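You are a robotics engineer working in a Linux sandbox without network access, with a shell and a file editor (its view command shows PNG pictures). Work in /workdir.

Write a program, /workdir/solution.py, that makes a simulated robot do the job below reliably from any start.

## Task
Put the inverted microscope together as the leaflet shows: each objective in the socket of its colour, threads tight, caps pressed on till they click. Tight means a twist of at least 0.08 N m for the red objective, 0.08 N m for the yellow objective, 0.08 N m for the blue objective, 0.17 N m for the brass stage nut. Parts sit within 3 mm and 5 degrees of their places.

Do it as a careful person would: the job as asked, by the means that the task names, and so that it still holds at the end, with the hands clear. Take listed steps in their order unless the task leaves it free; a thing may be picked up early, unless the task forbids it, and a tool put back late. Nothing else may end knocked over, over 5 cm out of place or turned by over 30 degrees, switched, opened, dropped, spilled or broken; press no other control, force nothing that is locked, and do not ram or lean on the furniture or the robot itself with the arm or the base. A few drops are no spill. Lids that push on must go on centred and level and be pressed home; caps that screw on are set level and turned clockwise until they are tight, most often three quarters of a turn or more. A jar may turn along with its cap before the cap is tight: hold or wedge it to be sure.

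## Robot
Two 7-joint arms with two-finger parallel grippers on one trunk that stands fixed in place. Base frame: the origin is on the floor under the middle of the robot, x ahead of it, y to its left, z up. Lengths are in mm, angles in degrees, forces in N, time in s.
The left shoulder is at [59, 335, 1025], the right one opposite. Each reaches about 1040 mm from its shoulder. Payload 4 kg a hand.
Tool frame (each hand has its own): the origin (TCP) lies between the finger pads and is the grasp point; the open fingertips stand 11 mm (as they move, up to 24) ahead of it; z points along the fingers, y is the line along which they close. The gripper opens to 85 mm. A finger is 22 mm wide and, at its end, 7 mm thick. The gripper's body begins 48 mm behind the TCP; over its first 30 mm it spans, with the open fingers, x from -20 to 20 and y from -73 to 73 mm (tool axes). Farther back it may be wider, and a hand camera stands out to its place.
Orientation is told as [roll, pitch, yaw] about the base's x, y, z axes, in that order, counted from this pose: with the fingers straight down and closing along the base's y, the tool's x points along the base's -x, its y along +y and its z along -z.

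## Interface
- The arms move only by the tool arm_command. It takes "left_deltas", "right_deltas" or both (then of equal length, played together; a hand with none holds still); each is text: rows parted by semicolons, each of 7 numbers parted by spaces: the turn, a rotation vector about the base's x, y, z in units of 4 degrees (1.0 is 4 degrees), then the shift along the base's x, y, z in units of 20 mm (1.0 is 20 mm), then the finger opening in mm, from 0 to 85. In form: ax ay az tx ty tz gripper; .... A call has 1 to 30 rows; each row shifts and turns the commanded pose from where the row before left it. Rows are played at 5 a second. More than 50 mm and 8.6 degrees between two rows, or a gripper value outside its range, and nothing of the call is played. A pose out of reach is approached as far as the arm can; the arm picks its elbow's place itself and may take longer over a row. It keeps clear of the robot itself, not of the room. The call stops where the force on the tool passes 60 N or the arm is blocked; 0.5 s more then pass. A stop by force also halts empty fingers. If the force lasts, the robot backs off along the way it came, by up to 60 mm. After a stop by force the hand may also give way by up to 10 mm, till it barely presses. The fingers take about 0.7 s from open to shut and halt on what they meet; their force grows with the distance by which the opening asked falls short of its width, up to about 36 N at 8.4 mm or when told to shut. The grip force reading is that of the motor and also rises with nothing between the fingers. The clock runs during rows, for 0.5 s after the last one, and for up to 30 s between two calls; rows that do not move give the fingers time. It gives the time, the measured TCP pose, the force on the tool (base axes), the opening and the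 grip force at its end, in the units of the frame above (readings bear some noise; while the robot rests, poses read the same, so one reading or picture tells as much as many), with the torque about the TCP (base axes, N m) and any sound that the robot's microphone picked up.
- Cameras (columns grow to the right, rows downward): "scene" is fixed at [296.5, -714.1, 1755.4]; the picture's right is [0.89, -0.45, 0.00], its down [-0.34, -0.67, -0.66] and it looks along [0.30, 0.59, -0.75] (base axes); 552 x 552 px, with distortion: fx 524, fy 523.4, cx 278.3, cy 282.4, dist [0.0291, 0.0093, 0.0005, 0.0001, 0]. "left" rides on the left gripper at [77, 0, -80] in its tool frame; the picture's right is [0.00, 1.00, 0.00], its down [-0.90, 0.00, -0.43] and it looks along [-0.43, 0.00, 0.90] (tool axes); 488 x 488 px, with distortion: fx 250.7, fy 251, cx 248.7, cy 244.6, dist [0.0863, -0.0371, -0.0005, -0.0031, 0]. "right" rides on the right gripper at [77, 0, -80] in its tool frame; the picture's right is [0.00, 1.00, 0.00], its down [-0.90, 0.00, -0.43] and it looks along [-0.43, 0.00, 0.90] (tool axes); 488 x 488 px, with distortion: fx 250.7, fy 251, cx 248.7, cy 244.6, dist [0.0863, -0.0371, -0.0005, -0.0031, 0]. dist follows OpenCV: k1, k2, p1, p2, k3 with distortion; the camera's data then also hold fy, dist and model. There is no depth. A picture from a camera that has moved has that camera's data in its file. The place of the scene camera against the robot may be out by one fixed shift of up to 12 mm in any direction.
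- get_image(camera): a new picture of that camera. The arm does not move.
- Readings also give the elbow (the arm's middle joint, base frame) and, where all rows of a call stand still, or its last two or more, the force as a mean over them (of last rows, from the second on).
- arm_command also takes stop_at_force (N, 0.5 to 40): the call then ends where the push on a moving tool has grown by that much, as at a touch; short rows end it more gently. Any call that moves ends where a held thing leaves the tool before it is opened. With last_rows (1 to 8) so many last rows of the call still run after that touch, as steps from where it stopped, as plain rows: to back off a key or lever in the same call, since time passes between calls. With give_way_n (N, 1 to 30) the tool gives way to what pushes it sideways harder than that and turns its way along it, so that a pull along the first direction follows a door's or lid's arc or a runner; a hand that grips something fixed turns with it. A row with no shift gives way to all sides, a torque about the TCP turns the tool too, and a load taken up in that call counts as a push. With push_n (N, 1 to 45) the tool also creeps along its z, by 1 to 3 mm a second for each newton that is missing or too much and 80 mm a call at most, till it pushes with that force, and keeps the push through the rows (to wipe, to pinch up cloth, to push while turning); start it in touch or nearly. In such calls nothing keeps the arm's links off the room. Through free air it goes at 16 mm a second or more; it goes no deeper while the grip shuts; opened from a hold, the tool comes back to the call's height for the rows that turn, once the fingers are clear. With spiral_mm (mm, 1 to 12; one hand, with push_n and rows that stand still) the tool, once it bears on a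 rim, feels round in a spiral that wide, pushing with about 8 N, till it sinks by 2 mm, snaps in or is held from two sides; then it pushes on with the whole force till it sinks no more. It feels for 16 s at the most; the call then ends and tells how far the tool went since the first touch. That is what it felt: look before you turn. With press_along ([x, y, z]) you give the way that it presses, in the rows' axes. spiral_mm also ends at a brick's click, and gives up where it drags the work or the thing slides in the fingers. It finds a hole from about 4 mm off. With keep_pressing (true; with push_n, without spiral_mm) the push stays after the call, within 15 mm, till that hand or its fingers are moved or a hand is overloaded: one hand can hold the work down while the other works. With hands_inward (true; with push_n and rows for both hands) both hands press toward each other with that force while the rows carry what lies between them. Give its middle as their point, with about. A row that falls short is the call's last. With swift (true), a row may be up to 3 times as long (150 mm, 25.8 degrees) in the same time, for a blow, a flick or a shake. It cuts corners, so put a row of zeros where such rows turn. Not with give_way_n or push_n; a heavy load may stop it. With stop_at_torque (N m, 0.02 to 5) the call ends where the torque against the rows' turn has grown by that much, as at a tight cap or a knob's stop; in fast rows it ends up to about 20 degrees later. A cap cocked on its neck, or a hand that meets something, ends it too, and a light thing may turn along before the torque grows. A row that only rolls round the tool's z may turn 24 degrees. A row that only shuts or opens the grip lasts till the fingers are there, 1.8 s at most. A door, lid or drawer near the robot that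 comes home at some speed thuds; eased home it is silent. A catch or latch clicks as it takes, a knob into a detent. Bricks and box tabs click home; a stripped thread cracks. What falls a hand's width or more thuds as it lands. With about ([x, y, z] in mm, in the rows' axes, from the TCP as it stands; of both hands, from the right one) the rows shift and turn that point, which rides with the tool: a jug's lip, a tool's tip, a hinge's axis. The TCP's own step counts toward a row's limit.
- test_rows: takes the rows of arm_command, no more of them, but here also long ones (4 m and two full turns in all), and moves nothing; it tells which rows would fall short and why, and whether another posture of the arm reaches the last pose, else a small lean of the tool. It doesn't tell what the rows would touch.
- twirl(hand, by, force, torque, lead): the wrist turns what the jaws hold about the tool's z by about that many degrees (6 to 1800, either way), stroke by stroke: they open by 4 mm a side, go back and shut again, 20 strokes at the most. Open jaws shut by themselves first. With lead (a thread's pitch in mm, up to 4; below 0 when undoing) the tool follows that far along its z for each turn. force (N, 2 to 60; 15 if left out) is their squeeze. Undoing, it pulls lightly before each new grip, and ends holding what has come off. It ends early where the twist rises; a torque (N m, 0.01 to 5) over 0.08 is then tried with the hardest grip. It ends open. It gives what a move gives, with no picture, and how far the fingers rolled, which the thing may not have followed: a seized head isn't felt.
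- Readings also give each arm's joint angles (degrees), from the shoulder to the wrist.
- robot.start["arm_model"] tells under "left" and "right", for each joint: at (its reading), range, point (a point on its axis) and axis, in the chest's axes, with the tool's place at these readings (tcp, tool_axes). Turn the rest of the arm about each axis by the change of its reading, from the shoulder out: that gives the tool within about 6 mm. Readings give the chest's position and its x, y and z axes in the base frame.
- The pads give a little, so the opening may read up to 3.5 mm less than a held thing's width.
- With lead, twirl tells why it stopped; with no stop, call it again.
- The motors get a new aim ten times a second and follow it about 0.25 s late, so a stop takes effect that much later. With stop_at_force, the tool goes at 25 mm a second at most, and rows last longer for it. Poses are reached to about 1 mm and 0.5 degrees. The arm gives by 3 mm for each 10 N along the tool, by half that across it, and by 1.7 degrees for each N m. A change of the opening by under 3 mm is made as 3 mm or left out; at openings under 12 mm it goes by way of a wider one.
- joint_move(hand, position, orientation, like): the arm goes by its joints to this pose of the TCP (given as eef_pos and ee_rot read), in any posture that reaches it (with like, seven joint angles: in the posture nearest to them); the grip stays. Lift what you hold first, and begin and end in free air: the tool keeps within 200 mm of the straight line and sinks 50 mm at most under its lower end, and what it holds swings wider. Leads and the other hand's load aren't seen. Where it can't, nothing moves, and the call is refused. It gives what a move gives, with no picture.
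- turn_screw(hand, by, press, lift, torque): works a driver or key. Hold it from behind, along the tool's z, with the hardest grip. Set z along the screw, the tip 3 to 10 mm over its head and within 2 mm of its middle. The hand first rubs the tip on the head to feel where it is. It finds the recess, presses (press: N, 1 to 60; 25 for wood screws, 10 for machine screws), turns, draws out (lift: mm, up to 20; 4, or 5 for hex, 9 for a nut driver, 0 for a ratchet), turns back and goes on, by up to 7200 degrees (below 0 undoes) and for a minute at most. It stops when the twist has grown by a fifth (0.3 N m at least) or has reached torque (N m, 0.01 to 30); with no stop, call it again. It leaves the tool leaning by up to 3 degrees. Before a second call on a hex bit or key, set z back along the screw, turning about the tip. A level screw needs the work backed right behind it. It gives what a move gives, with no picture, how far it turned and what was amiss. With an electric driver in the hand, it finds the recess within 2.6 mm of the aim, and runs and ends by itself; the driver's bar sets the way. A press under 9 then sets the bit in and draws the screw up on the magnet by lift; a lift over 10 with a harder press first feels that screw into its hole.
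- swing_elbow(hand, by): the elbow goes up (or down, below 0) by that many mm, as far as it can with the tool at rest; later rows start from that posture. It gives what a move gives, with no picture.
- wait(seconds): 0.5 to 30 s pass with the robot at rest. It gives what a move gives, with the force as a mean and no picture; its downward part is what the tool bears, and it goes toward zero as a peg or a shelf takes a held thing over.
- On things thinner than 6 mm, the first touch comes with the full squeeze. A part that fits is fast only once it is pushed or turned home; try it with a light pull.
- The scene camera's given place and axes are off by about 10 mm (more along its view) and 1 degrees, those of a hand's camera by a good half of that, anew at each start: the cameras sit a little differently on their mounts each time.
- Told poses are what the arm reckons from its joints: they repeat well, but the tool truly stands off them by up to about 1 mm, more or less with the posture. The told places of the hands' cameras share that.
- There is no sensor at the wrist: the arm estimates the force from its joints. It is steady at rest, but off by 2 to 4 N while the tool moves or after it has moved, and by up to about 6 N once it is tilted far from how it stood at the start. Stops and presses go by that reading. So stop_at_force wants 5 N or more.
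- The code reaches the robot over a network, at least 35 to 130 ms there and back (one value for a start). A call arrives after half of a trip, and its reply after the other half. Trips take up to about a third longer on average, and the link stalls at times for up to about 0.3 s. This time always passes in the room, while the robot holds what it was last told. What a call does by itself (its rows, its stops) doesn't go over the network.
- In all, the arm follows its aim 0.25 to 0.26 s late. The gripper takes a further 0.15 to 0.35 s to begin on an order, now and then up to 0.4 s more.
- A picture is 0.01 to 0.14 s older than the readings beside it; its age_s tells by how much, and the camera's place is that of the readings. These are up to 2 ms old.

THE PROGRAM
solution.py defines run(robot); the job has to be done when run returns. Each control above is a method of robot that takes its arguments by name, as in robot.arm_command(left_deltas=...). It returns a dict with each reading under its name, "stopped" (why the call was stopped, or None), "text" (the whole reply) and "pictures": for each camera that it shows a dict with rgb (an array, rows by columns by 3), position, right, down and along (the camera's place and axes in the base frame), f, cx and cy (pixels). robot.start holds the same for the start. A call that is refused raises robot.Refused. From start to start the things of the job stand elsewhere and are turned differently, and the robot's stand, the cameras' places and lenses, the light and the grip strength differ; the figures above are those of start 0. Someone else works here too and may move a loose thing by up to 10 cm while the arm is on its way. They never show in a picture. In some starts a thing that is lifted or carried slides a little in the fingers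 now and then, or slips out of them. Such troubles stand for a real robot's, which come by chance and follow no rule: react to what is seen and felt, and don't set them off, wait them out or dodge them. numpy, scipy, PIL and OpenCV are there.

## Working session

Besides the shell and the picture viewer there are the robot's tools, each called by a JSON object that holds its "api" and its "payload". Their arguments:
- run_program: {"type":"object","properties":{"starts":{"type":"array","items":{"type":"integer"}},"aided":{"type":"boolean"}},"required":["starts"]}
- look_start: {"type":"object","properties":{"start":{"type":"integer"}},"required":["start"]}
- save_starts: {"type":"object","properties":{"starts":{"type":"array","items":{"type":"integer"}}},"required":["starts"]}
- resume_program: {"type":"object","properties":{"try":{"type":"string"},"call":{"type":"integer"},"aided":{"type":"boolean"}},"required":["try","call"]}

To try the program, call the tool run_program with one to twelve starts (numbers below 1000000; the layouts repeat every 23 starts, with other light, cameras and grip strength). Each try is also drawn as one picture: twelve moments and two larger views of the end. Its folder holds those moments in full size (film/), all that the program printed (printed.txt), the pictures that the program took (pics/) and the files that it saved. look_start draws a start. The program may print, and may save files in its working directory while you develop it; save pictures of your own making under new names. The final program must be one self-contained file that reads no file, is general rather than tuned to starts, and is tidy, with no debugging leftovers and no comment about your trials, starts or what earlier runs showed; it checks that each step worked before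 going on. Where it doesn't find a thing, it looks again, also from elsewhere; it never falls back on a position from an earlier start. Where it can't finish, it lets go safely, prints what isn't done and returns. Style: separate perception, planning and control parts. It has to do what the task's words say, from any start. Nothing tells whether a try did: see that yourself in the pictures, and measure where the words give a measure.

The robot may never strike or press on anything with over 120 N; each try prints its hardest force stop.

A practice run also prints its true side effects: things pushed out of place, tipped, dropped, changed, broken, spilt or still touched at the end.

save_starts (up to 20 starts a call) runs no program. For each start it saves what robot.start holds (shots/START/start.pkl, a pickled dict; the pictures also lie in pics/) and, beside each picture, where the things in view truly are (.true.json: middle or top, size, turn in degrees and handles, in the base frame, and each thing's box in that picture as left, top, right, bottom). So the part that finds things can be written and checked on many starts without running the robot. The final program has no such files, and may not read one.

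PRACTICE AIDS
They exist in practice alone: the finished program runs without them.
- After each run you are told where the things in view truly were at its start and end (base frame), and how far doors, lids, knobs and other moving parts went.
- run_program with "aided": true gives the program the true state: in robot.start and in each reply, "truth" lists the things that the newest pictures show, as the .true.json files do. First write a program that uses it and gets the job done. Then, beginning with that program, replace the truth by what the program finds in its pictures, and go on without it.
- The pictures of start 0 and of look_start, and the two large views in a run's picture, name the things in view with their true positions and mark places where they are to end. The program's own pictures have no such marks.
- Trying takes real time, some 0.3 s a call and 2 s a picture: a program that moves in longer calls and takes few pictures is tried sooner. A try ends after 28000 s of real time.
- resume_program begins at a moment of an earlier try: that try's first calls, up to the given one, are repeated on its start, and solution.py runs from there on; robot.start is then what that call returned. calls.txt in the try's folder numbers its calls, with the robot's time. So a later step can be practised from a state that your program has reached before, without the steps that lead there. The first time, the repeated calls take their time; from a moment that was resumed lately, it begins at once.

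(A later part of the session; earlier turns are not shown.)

```bash
cd /workdir && ls && wc -l src/*.py && cat src/0_head.py src/1_models.py
```

```text
dev
pics
runs
shots
solution.py
src
src_bak1
src_bak2
src_bak3
start0
v
   137 src/0_head.py
   382 src/1_models.py
   478 src/2_perception.py
   315 src/3_planning.py
   212 src/4_control.py
   458 src/5_job.py
  1982 total
"""Assemble the inverted microscope in the order of its leaflet.

The file has five parts: the models of the kit and of the hand, perception (edge models fitted to
pictures), planning (reach, clearance, grasps and routes), control (arm moves and contact skills)
and the job, which takes the steps one by one and checks each.

Lengths are in mm and angles in degrees. Poses are 4 x 4 matrices in the robot's base frame.
"""
import itertools
from contextlib import suppress
from dataclasses import dataclass, field, replace
from functools import cached_property, lru_cache

import cv2
import numpy as np
from scipy.optimize import least_squares
from scipy.spatial import ConvexHull
from scipy.spatial.transform import Rotation

# ======================================================================================
# Geometry
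# ======================================================================================

X, Y, Z = np.eye(3)
inv = np.linalg.inv
norm = np.linalg.norm

LIGHT, RED, YELLOW, GREEN, BLUE = 1, 2, 3, 4, 5    # paints and picture channels; negated: a lack of it
DARK, SHADE = -LIGHT, 6                            # SHADE stands for light or dark


def shift(*offset):
    pose = np.eye(4)
    pose[:3, 3] = np.ravel(offset)
    return pose


def turn(vector):
    """The pose turned by a rotation vector."""
    pose = np.eye(4)
    pose[:3, :3] = cv2.Rodrigues(np.radians(np.asarray(vector, float)))[0]
    return pose


def twist(six):
    return shift(six[:3]) @ turn(six[3:])


def apply(pose, points):
    return np.asarray(points, float) @ pose[:3, :3].T + pose[:3, 3]


def about(frame, motion):
    """A motion given in the axes of a frame, as a motion in the outer axes."""
    return frame @ motion @ inv(frame)


def unit(vector):
    return vector / np.sqrt(np.square(vector) @ np.ones(np.shape(vector)[-1]) + 1e-18)[..., None]


def angle(a, b):
    return np.degrees(np.arccos(np.clip(unit(a) @ unit(b), -1, 1)))


def tilt(pose):
    return angle(pose[:3, 2], Z)


def bearing(vector):
    return np.degrees(np.arctan2(vector[1], vector[0]))


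def difference(a, b):
    """The shift and the rotation vector that lead from pose a to pose b."""
    return b[:3, 3] - a[:3, 3], Rotation.from_matrix(b[:3, :3] @ a[:3, :3].T).as_rotvec(degrees=True)


def between(a, b, shares):
    offset, rotation = difference(a, b)
    return [shift(offset * s) @ about(shift(a[:3, 3]), turn(rotation * s)) @ a for s in shares]


def tip_onto(a, b):
    """The shortest turn that takes direction a to direction b."""
    return turn(unit(np.cross(a, b)) * angle(a, b))


@dataclass
class Solid:
    """A box, or a cylinder along z, around the origin of its pose."""
    pose: np.ndarray
    half: np.ndarray
    round: bool = False
    paint: int = LIGHT

    def at(self, pose):
        return Solid(pose @ self.pose, self.half, self.round, self.paint)

    def distance(self, points):
        local = np.abs(self.pose[:3, :3].T @ points.T - (self.pose[:3, 3] @ self.pose[:3, :3])[:, None])
        if self.round:
            local[1], local[0] = np.sqrt(local[0] ** 2 + local[1] ** 2), 0
        over = local - self.half[:, None]
        return np.sqrt((np.maximum(over, 0) ** 2).sum(0)) + np.minimum(over.max(0), 0)

    def normals(self, points):
        return unit(np.stack([self.distance(points + e) - self.distance(points - e) for e in 0.1 * np.eye(3)], 1))

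    def surface(self, spacing):
        axes = [np.linspace(-1, 1, int(2 * h / spacing) + 2) for h in self.half]
        grid = np.stack(np.meshgrid(*axes), -1).reshape(-1, 3)
        grid = grid[np.abs(grid).max(1) == 1]
        if self.round:
            grid[:, :2] = unit(grid[:, :2]) * np.abs(grid[:, :2]).max(1, keepdims=True)
        return apply(self.pose, grid * self.half)


def box(x, y, z, paint=LIGHT):
    spans = np.array([x, y, z], float)
    return Solid(shift(spans.mean(1)), np.abs(spans[:, 1] - spans[:, 0]) / 2, False, paint)


def cylinder(radius, low, high, x=0, y=0, paint=LIGHT):
    return Solid(shift(x, y, (low + high) / 2), np.array([radius, radius, (high - low) / 2]), True, paint)


def gap(points, berths, solids, enough=30):
    """The least distance from points to solids, less the points' berths; at most `enough`."""
    least, berths = enough, np.broadcast_to(berths, len(points))
    for solid in solids:
        near = norm(points - solid.pose[:3, 3], axis=1) - berths < norm(solid.half) + least
        if near.any():
            least = min(least, (solid.distance(points[near]) - berths[near]).min())
    return least


# ======================================================================================
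# Models
# ======================================================================================

SIGHTS = unit(box(*[(-1, 1)] * 3).surface(0.26))   # directions all round
FAR, ANY, NEAR = 1, 0, -1                          # the side of a face on which its edge shows


@dataclass
class Edges:
    """Sample points on outlines: where, along what, which way is out, and how they show."""
    point: np.ndarray
    along: np.ndarray
    out: np.ndarray
    channel: np.ndarray
    side: np.ndarray

    def at(self, pose):
        axes = pose[:3, :3].T
        return Edges(apply(pose, self.point), self.along @ axes, self.out @ axes, self.channel, self.side)

    def __getitem__(self, chosen):
        return Edges(*(column[chosen] for column in vars(self).values()))

    def __len__(self):
        return len(self.point)


def join(*edges):
    return Edges(*(np.concatenate(columns) for columns in zip(*(vars(e).values() for e in edges))))


def circle(radius, z, channel, side=ANY, x=0, y=0, count=32):
    angles = np.arange(count) * 2 * np.pi / count
    out = np.stack([np.cos(angles), np.sin(angles), np.zeros(count)], 1)
    return Edges(out * radius + [x, y, z], np.cross(Z, out), out, np.full(count, channel), np.full(count, side))


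def line(a, b, out, channel, side=ANY, count=10):
    a, b, each = np.array(a, float), np.array(b, float), np.ones((count, 1))
    points = a + (b - a) * np.linspace(0.1, 0.9, count)[:, None]
    return Edges(points, each * unit(b - a), each * out, np.full(count, channel), np.full(count, side))


def rectangle(x, half_x, half_y, z, channel, side=ANY):
    corners = [np.array([x + i * half_x, j * half_y, z]) for i, j in ((1, -1), (1, 1), (-1, 1), (-1, -1))]
    return join(*(line(corners[i], corners[(i + 1) % 4], out, channel, side)
                  for i, out in enumerate((X, Y, -X, -Y))))


@dataclass
class Grip:
    """Where the pads take a part: between two heights, on a vertical line at x."""
    width: float
    low: float
    high: float
    x: float = 0
    headings: tuple = (0,)
    lean: int = 65           # how far the tool may lean from the part's axis
    squeeze: float = 12      # how much less than its width the jaws are asked for
    give: float = 0          # how much narrower that makes it
    through: bool = False    # whether one finger goes through a hole in it

    @property
    def shut(self):
        """The opening that is asked for to hold it."""
        return max(self.width - self.squeeze, 0)

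    @property
    def wide(self):
        """The opening on the way to the part."""
        return self.width + 16

    @property
    def loose(self):
        """The opening that lets it go."""
        return self.width + 9

    def fits(self, opening):
        return self.width - self.give - 5 < opening < self.width + 4


@dataclass(eq=False)
class Kind:
    """The shape and looks of a part. Its origin is under its middle, z is the way it lifts off."""
    name: str
    solids: list
    edges: Edges
    grips: list = ()         # the best first
    walls: tuple = ()        # (cylinder, channel) pairs whose side outlines show
    marks: tuple = ()        # edges of hollows, which tell which way up it lies
    patches: tuple = ()      # solids within which its skin has another paint
    two_faced: bool = False  # whether it looks all but the same either way up
    opaque: bool = False     # whether its own solids are taken to hide some of its edges
    symmetry: int = 0        # how many headings look alike; 0 for a round part
    entry: float = 0         # how far above its seat it first meets its partner
    level: float = 0         # the height of its foot above the bench where it is kept
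    sag: float = 0           # how far the play of its socket lets it lean toward -x
    stand: tuple = ()        # the solids of what it is kept on
    lift: float = 24         # how far it has to rise straight from where it is kept
    fastening: str = "set"   # "set", "screw" or "click"
    travel: float = 0        # how far it sinks while it is fastened
    rim: float = 0           # the opening at which the fingertips bear on its top

    @cached_property
    def height(self):
        return self.hull[:, 2].max()

    @cached_property
    def radius(self):
        return norm(self.hull[:, :2], axis=1).max()

    @cached_property
    def middle(self):
        """Its centre of gravity, roughly."""
        return np.average([s.pose[:3, 3] for s in self.solids], 0, [s.half.prod() for s in self.solids])

    @cached_property
    def hull(self):
        """Points all over its solids, their corners included."""
        return np.vstack([solid.surface(max(solid.half) / 4) for solid in self.solids])

    @cached_property
    def skin(self):
        """Points scattered over its outside, their paints, and how well each shows from each of the SIGHTS."""
        sizes, pieces = np.array([np.sqrt(s.half @ np.roll(s.half, 1)) for s in self.solids]), []
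        for solid, share in zip(self.solids, sizes / sizes.sum()):
            points = np.random.default_rng(0).choice(solid.surface(1.5), int(360 * share))
            above = points + solid.normals(points)
            points = points[np.min([other.distance(above) for other in self.solids], 0) > 0]
            paints = np.full(len(points), solid.paint)
            for patch in self.patches:
                paints[patch.distance(points) < 0] = patch.paint
            rays = (points[:, None, None] + SIGHTS[:, None] * np.arange(3, 70, 5)[:, None]).reshape(-1, 3)
            room = np.min([other.distance(rays) for other in self.solids], 0).reshape(len(points), len(SIGHTS), -1)
            pieces.append((points, paints, np.clip(solid.normals(points) @ SIGHTS.T + 0.1, 0, 0.5) * (room.min(2) > -1)))
        return [np.concatenate(column) for column in zip(*pieces)]

    @cached_property
    def soles(self):
        """For each side that it can rest on, the way from its middle to the ground."""
        faces = np.unique(ConvexHull(self.hull - self.middle).equations.round(4), axis=0)
        feet = -faces[:, 3:] * faces[:, :3]
        feet = feet[(feet @ faces[:, :3].T + faces[:, 3]).max(1) < 0.05]
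        if not self.symmetry:
            feet = [np.array([s * norm(foot[:2]), 0, foot[2]]) for foot in feet for s in (1, -1)]
        return [foot for i, foot in enumerate(feet) if all(angle(foot, other) > 8 for other in feet[:i])]

    @property
    def footings(self):
        """The soles from which it is taken to its place: its foot, if it can stand on that."""
        return [sole for sole in self.soles if angle(sole, -Z) < 1] or self.soles

    def flipped(self, pose):
        """A pose turned end over end."""
        return pose @ about(shift(self.middle), turn(180 * Y))

    def resting(self, sole):
        """Its pose on such a side, with its middle over the origin."""
        return shift(0, 0, norm(sole)) @ tip_onto(sole + 1e-6 * X, -Z) @ shift(-self.middle)


BENCH = 900                  # nominal height of the bench top
AXIS = 33                    # the optical axis lies this far behind the turret's middle
SOCKETS = {RED: (0, 33), YELLOW: (33, 0), BLUE: (0, -33), DARK: (-33, 0)}
RACK = box((-100, 100), (-22, 22), (-6.5, 4))    # around the middle of the four feet that stand in it
TUBES = [shift(-46.3, y, 71.3) @ turn(-40 * Y) for y in (31, -31)]

BASE = Kind(
    "microscope base",
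    [box((-140, 160), (-85, 85), (0, 58)), box((-137, -79), (-48, 48), (58, 96)),
     box((-123, -93), (-25, 25), (96, 105)), box((112, 156), (-28, 28), (58, 113.5)),
     *(cylinder(r, -y, y, paint=DARK).at(shift(-60, 0, 35) @ turn(90 * X)) for r, y in ((22, 100), (12, 113))),
     box((95, 127), (-114, 114), (0, 35)),
     cylinder(50, 58, 70.5, paint=DARK), *(cylinder(14, 70, 76, *at, paint) for paint, at in SOCKETS.items()),
     *(cylinder(r, 58, top, AXIS, y) for y in (70, -70) for r, top in ((9, 128), (3, 146.5)))],
    join(*(circle(r, 76, sign * colour, ANY, *SOCKETS[colour])
           for colour in (RED, YELLOW, BLUE) for r, sign in ((13.8, 1), (7.85, -1))),
         circle(49.4, 70.5, DARK, FAR, count=48),
         rectangle(134, 12.1, 16.1, 113.5, DARK), rectangle(134, 22.2, 28.2, 113.5, LIGHT, FAR)),
    symmetry=1)


def objective(name, colour, height):
    return Kind(
        name, [cylinder(7.5, 0, 4, paint=YELLOW), cylinder(12, 4, 14, paint=SHADE),
               cylinder(11.5, 14, height - 6, paint=colour), cylinder(11.5, height - 6, height - 4),
               cylinder(6, height - 1, height)],
        join(circle(3.2, height, DARK), circle(11.5, height - 5.7, -colour, NEAR), circle(11.55, 14.1, colour, NEAR)),
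        [Grip(23, height - 17, height - 4)], walls=((cylinder(11.5, 14, height - 10), colour),),
        marks=(circle(3.2, height, DARK),), entry=4, level=6.5, fastening="screw", travel=3)


def tube_foot(tube):
    """The far end of the ellipse in which an eyepiece tube leaves the top of the head."""
    rim, axis = circle(14.5, 0, DARK).at(tube), tube[:3, 2]
    rim = rim[rim.out[:, 0] > 0.3]
    rim.point -= np.outer(rim.point[:, 2] - 43.4, axis / axis[2])
    rim.along -= np.outer(rim.along[:, 2], axis / axis[2])
    rim.out = np.cross(unit(rim.along), Z)
    return rim


OBJECTIVES = {RED: objective("red objective", RED, 32.8),
              YELLOW: objective("yellow objective", YELLOW, 41.8),
              BLUE: objective("blue objective", BLUE, 48.8)}
STOPPER = Kind("black socket stopper", [cylinder(7.5, 0, 4, paint=DARK), cylinder(11.4, 4, 19, paint=DARK)],
               join(circle(11.3, 19, DARK, FAR), circle(11.2, 4.7, DARK, NEAR)), [Grip(22.5, 7.5, 19)],
               walls=((cylinder(11.3, 5, 19), DARK),), entry=4, level=6.5, fastening="click", travel=1.3)
PLATE = Kind(
    "stage plate",
    [box((-55, 55), (-92, 92), (0, 7)), *(box((s * 45.8, s * 55), (-44.2, 44.2), (7, 21.5), DARK) for s in (1, -1))],
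    join(circle(19.85, 7, DARK), *(circle(3.5, 7, DARK, y=y, count=12) for y in (70, -70)),
         *(line((-55, s * 92, 7), (55, s * 92, 7), s * Y, LIGHT, FAR, 16) for s in (1, -1)),
         *(line((s * 55, t * 52, 7), (s * 55, t * 92, 7), s * X, LIGHT, FAR) for s in (1, -1) for t in (1, -1)),
         *(line((s * 45.8, -44, z), (s * 45.8, 44, z), -s * X, DARK, side)
           for s in (1, -1) for z, side in ((21.5, FAR), (7, NEAR)))),
    [Grip(35, -6, 21.5, -37.5, (90, -90), 30, through=True), Grip(9.9, 8.2, 21.5, -50.3, (90, -90))],
    marks=tuple(circle(r, z, SHADE, y=y, count=int(r) + 8)
                for z in (0, 7) for r, y in ((19.85, 0), (3.5, 70), (3.5, -70))),
    symmetry=2, entry=18.5,
    level=14.2, stand=(box((-50, 50), (-68, 68), (-14, -10), BLUE),
                       *(box((-50, 50), (s * 39, s * 51), (-10, 0), BLUE) for s in (1, -1))))
NUT = Kind("brass stage nut", [cylinder(8, 0, 4, paint=YELLOW), cylinder(12.5, 4, 16, paint=YELLOW)],
           join(circle(12.35, 16, YELLOW), circle(3, 16, -YELLOW, count=16)), [Grip(24.5, 4, 16)],
           marks=(circle(3, 0, DARK), circle(3, 16, DARK)), entry=11.5, fastening="screw", travel=6)
RING = Kind("blue dish ring", [cylinder(19.5, 0, 4.7, paint=BLUE), cylinder(26, 4.7, 15.4, paint=BLUE)],
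            join(circle(26, 15.4, BLUE, FAR, count=48), circle(26, 4.7, BLUE, NEAR), circle(11.56, 11.5, -BLUE)),
            [Grip(52, 6.5, 15.4)], marks=(circle(18.6, 15.4, SHADE), circle(11.6, 0, -BLUE)),
            patches=(cylinder(11.6, -1, 17, paint=SHADE),), entry=4.7)
DISH = Kind("pink culture dish", [cylinder(18, 0, 13)],
            join(circle(18.1, 13, LIGHT, FAR), circle(18, 0, LIGHT, NEAR), circle(15.5, 7, RED, FAR)),
            [Grip(36, 5.2, 13, squeeze=4.5)], marks=(circle(16, 13, SHADE),),
            patches=(cylinder(12, 7, 14, paint=RED),), entry=4)
HEAD = Kind(
    "binocular head",
    [box((-28, 28), (-48, 48), (0, 43.4)), cylinder(14.4, 43, 60.7, 11.2, paint=DARK),
     *(cylinder(15, -45, 0, paint=DARK).at(tube) for tube in TUBES)],
    join(*(line((27.9, s * 16, 43.4), (27.9, s * 47, 43.4), X, LIGHT, FAR) for s in (1, -1)),
         *(line((-5, s * 47.7, 43.4), (27, s * 47.7, 43.4), s * Y, LIGHT, FAR) for s in (1, -1)),
         line((-27.9, -14, 43.4), (-27.9, 14, 43.4), -X, LIGHT, FAR),
         circle(14.4, 43.4, DARK, NEAR, 11.2), *(tube_foot(tube) for tube in TUBES),
         *(circle(12.1, 0, DARK, count=20).at(tube) for tube in TUBES)),
    [Grip(56, 28, 86, 0, (90, -90), 10), Grip(28.8, 45.5, 60.7, 11.2, (90, -90, 60, -60, 120, -120), 35)],
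    marks=(rectangle(0, 15.3, 25.3, 0, DARK),), symmetry=1, entry=8, lift=50)
EYEPIECE = Kind("eyepiece", [cylinder(11.5, 0, 22), cylinder(15.5, 22, 46), cylinder(12.5, 46, 51.7)],
                join(circle(8.7, 51.7, BLUE), circle(8.7, 51.7, DARK, count=16)), [Grip(30.5, 28, 46)],
                marks=(circle(8.7, 51.7, BLUE),), patches=(cylinder(8.7, 51, 52, paint=BLUE),), entry=22)
CAP = Kind("red cap", [cylinder(15.1, 0, 13.6, paint=RED)],
           join(circle(15.1, 13.6, RED, FAR), circle(15.1, 0.5, RED, NEAR)), [Grip(30, 2, 13.6)],
           marks=(circle(12.2, 0, DARK),), entry=8.3, fastening="click", travel=1.2)
EYECUP = Kind("grey eyecup", [cylinder(17.5, 0, 14.7)],
              join(circle(17.66, 14.55, LIGHT), circle(13.1, 12.7, DARK)), [Grip(35, 2, 14.7, squeeze=10, give=9)],
              marks=(circle(13.1, 0, DARK, FAR), circle(13.1, 13.4, DARK), circle(15.1, 14.7, DARK)),
              patches=(cylinder(13, -1, 16, paint=SHADE),), two_faced=True,
              entry=6, fastening="click", travel=1.2, rim=22)
PILLAR = Kind(
    "lamp pillar",
    [box((-12, 12), (-16, 16), (0, 50), DARK), box((-15, 15), (-20, 20), (50, 179)),
     box((-75, 0), (-19, 19), (157, 179)), cylinder(28, 162, 179, -101)],
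    join(circle(28.3, 179, LIGHT, FAR, -101, count=48)[7:42], circle(17.15, 179, DARK, ANY, -101),
         line((15.3, -20, 178.7), (15.3, 20, 178.7), X, LIGHT, FAR, 14),
         *(line((a, s * y, 178.6), (b, s * y, 178.6), s * Y, LIGHT, FAR)
           for s in (1, -1) for a, b, y in ((-75, -15, 19.2), (-15, 13, 20.1)))),
    [Grip(38, 158, 179, -34, lean=70)], marks=tuple(circle(17.15, z, DARK, x=-101) for z in (162, 179)),
    symmetry=1, entry=50,
    level=4, sag=0.5, stand=(box((-29, 29), (-33, 33), (0, 50)), box((-110, 44), (-44, 44), (-4, 0))), lift=62)
CONDENSER = Kind("condenser", [cylinder(16.7, 0, 37.5), cylinder(24.8, 37.5, 52), cylinder(20, 52, 56)],
                 join(circle(11.6, 52.1, BLUE), circle(24.9, 51.8, LIGHT, FAR)), [Grip(49.5, 38, 52)],
                 marks=(circle(11.6, 54, BLUE),), patches=(cylinder(11.6, 52, 57, paint=BLUE),), entry=37)
FILTER = Kind("green filter", [cylinder(16, 0, 13, paint=GREEN)], circle(15.9, 13, GREEN), [Grip(32, 5, 13)],
              two_faced=True, entry=4)
LAMP = Kind("lamp house", [cylinder(25, 0, 45.3)],
            join(circle(25, 45.3, LIGHT, FAR, count=48), circle(25, 41.4, LIGHT, NEAR, count=48),
                 circle(25, 0.5, LIGHT, NEAR)),
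            [Grip(50, 22, 45)], marks=(circle(20.3, 0, DARK),), patches=(cylinder(26, 26, 41, paint=DARK),),
            entry=13, fastening="click", travel=1.2)

UNSEEN = box((-200, 200), (-550, 550), (0, 180))
BENCH_TOP = box((-200, 600), (-1500, 1500), (-100, -10))     # in the frame of the microscope's base
EASEL = box((0, 300), (-380, 380), (0, 420)).at(turn(28 * Y))    # the leaflet, from the middle of its lower edge
EASEL_AT = shift(140, 300, 0)                                # as near to the base as it may stand


@dataclass(eq=False)
class Thing:
    """A part of the kit: where it is, and where it belongs on its parent."""
    kind: Kind
    parent: "Thing" = None
    seat: np.ndarray = None
    pose: np.ndarray = None
    home: np.ndarray = None                      # where it was last found standing as it is kept
    trail: np.ndarray = None                     # its last known pose, while it is lost
    examined: bool = False                       # whether its pose is known from a look all round
    done: bool = False
    views: list = field(default_factory=list)    # pictures of it in its final place

    @property
    def solids(self):
        return [] if self.pose is None else [s.at(self.pose) for s in self.kind.solids]

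    @property
    def place(self):
        """Its pose in the finished microscope."""
        return (self.parent.pose if self.parent.done else self.parent.place) @ self.seat

    def within(self, height):
        """Whether it stands squarely in its place, or at most that high over it."""
        if self.pose is None:
            return False
        local = inv(self.place) @ self.pose
        return norm(local[:2, 3]) < 3.5 and -3.5 < local[2, 3] < height and tilt(local) < 8

    @property
    def engaged(self):
        return self.within(self.kind.entry + 2)

    @property
    def up(self):
        """The way in which it lifts off: along the axis of its place while it may be caught there."""
        offset = apply(self.pose, self.kind.middle) - apply(self.place, self.kind.middle)
        return self.place[:3, 2] if norm(offset) < self.kind.entry + 20 else Z

    def lose(self):
        if self.pose is not None:
            self.trail, self.pose, self.examined = self.pose, None, False


def leaflet():
    """The base, and the parts in the order in which they go on."""
    base = Thing(BASE, done=True)
    turret = [Thing(STOPPER, base, shift(*SOCKETS[DARK], 72.5))]
    turret += [Thing(kind, base, shift(*SOCKETS[colour], 72.5)) for colour, kind in OBJECTIVES.items()]
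    plate = Thing(PLATE, base, shift(AXIS, 0, 128))
    nuts = [Thing(NUT, base, shift(AXIS, y, 135.7)) for y in (-70, 70)]
    ring = Thing(RING, plate, shift(0, 0, 3.1))
    dish = Thing(DISH, ring, shift(0, 0, 12))
    head = Thing(HEAD, base, shift(-108, 0, 96))
    eyepieces = [Thing(EYEPIECE, head, tube @ shift(0, 0, -22)) for tube in TUBES]
    caps = [Thing(CAP, head, shift(11.2, 0, 52.4))] + [Thing(EYECUP, e, shift(0, 0, 46)) for e in eyepieces]
    pillar = Thing(PILLAR, base, shift(134, 0, 64))
    condenser = Thing(CONDENSER, pillar, shift(-101, 0, 142))
    top = [Thing(FILTER, condenser, shift(0, 0, 52)), Thing(LAMP, condenser, shift(0, 0, 52))]
    return base, [*turret, plate, *nuts, ring, dish, head, *eyepieces, *caps, pillar, condenser, *top]


SHOULDERS = {"left": np.array([59, 335, 1025.]), "right": np.array([59, -335, 1025.])}
UPPER_ARM, FOREARM, HAND = 420.8, 314.4, 309.5
CAMERA = shift(77, 0, -80) @ turn(-25.4 * Y) @ turn(90 * Z)    # in the tool's frame
PALM = box((-20, 20), (-42, 42), (-90, -48))
OPEN = 85
PAD = 11                                                       # half a finger's width


def fingertip(opening):
    """How far the fingertips stand ahead of the TCP."""
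    return 11 + 57.15 * (np.sqrt(1 - (opening / 114.3 - 0.096) ** 2) - 0.763)


def finger_solids(opening):
    """Both fingers with their links, in the tool's frame, each with the berth it is given."""
    tip, y = fingertip(opening), opening / 2
    knuckle, pivot = np.array([0, y + 22, tip - 44]), np.array([0, 64, -88])
    link = shift(knuckle) @ tip_onto(Z, pivot - knuckle)
    finger = [(box((-PAD, PAD), (y, y + 7), (tip - 44, tip)), 0),
              (box((-8, 8), (y + 7, y + 13.5), (tip - 40, tip - 7)), 1),
              (box((-8, 8), (y + 7, y + 26), (tip - 50, tip - 38)), 2),
              (box((-14, 14), (y + 1, y + 15), (tip - 70, tip - 46)), 1),
              (box((-10, 10), (-6, 6), (0, norm(pivot - knuckle))).at(link), 3)]
    return finger + [(solid.at(turn(180 * Z)), berth) for solid, berth in finger]


@lru_cache(maxsize=None)
def hand_points(opening):
    """Points on the hand's skin in the tool's frame, and the berth that each is given."""
    body = [PALM, cylinder(40, -150, -90), cylinder(48, -350, -150),
            box((-22, 22), (-14, 14), (-35, 4)).at(CAMERA), box((40, 85), (-48, 48), (-205, -145))]
    skins = [(solid.surface(6), berth) for solid, berth in finger_solids(opening)]
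    skins += [(solid.surface(20), 10) for solid in body]
    return np.vstack([p for p, _ in skins]), np.concatenate([np.full(len(p), b) for p, b in skins])
```

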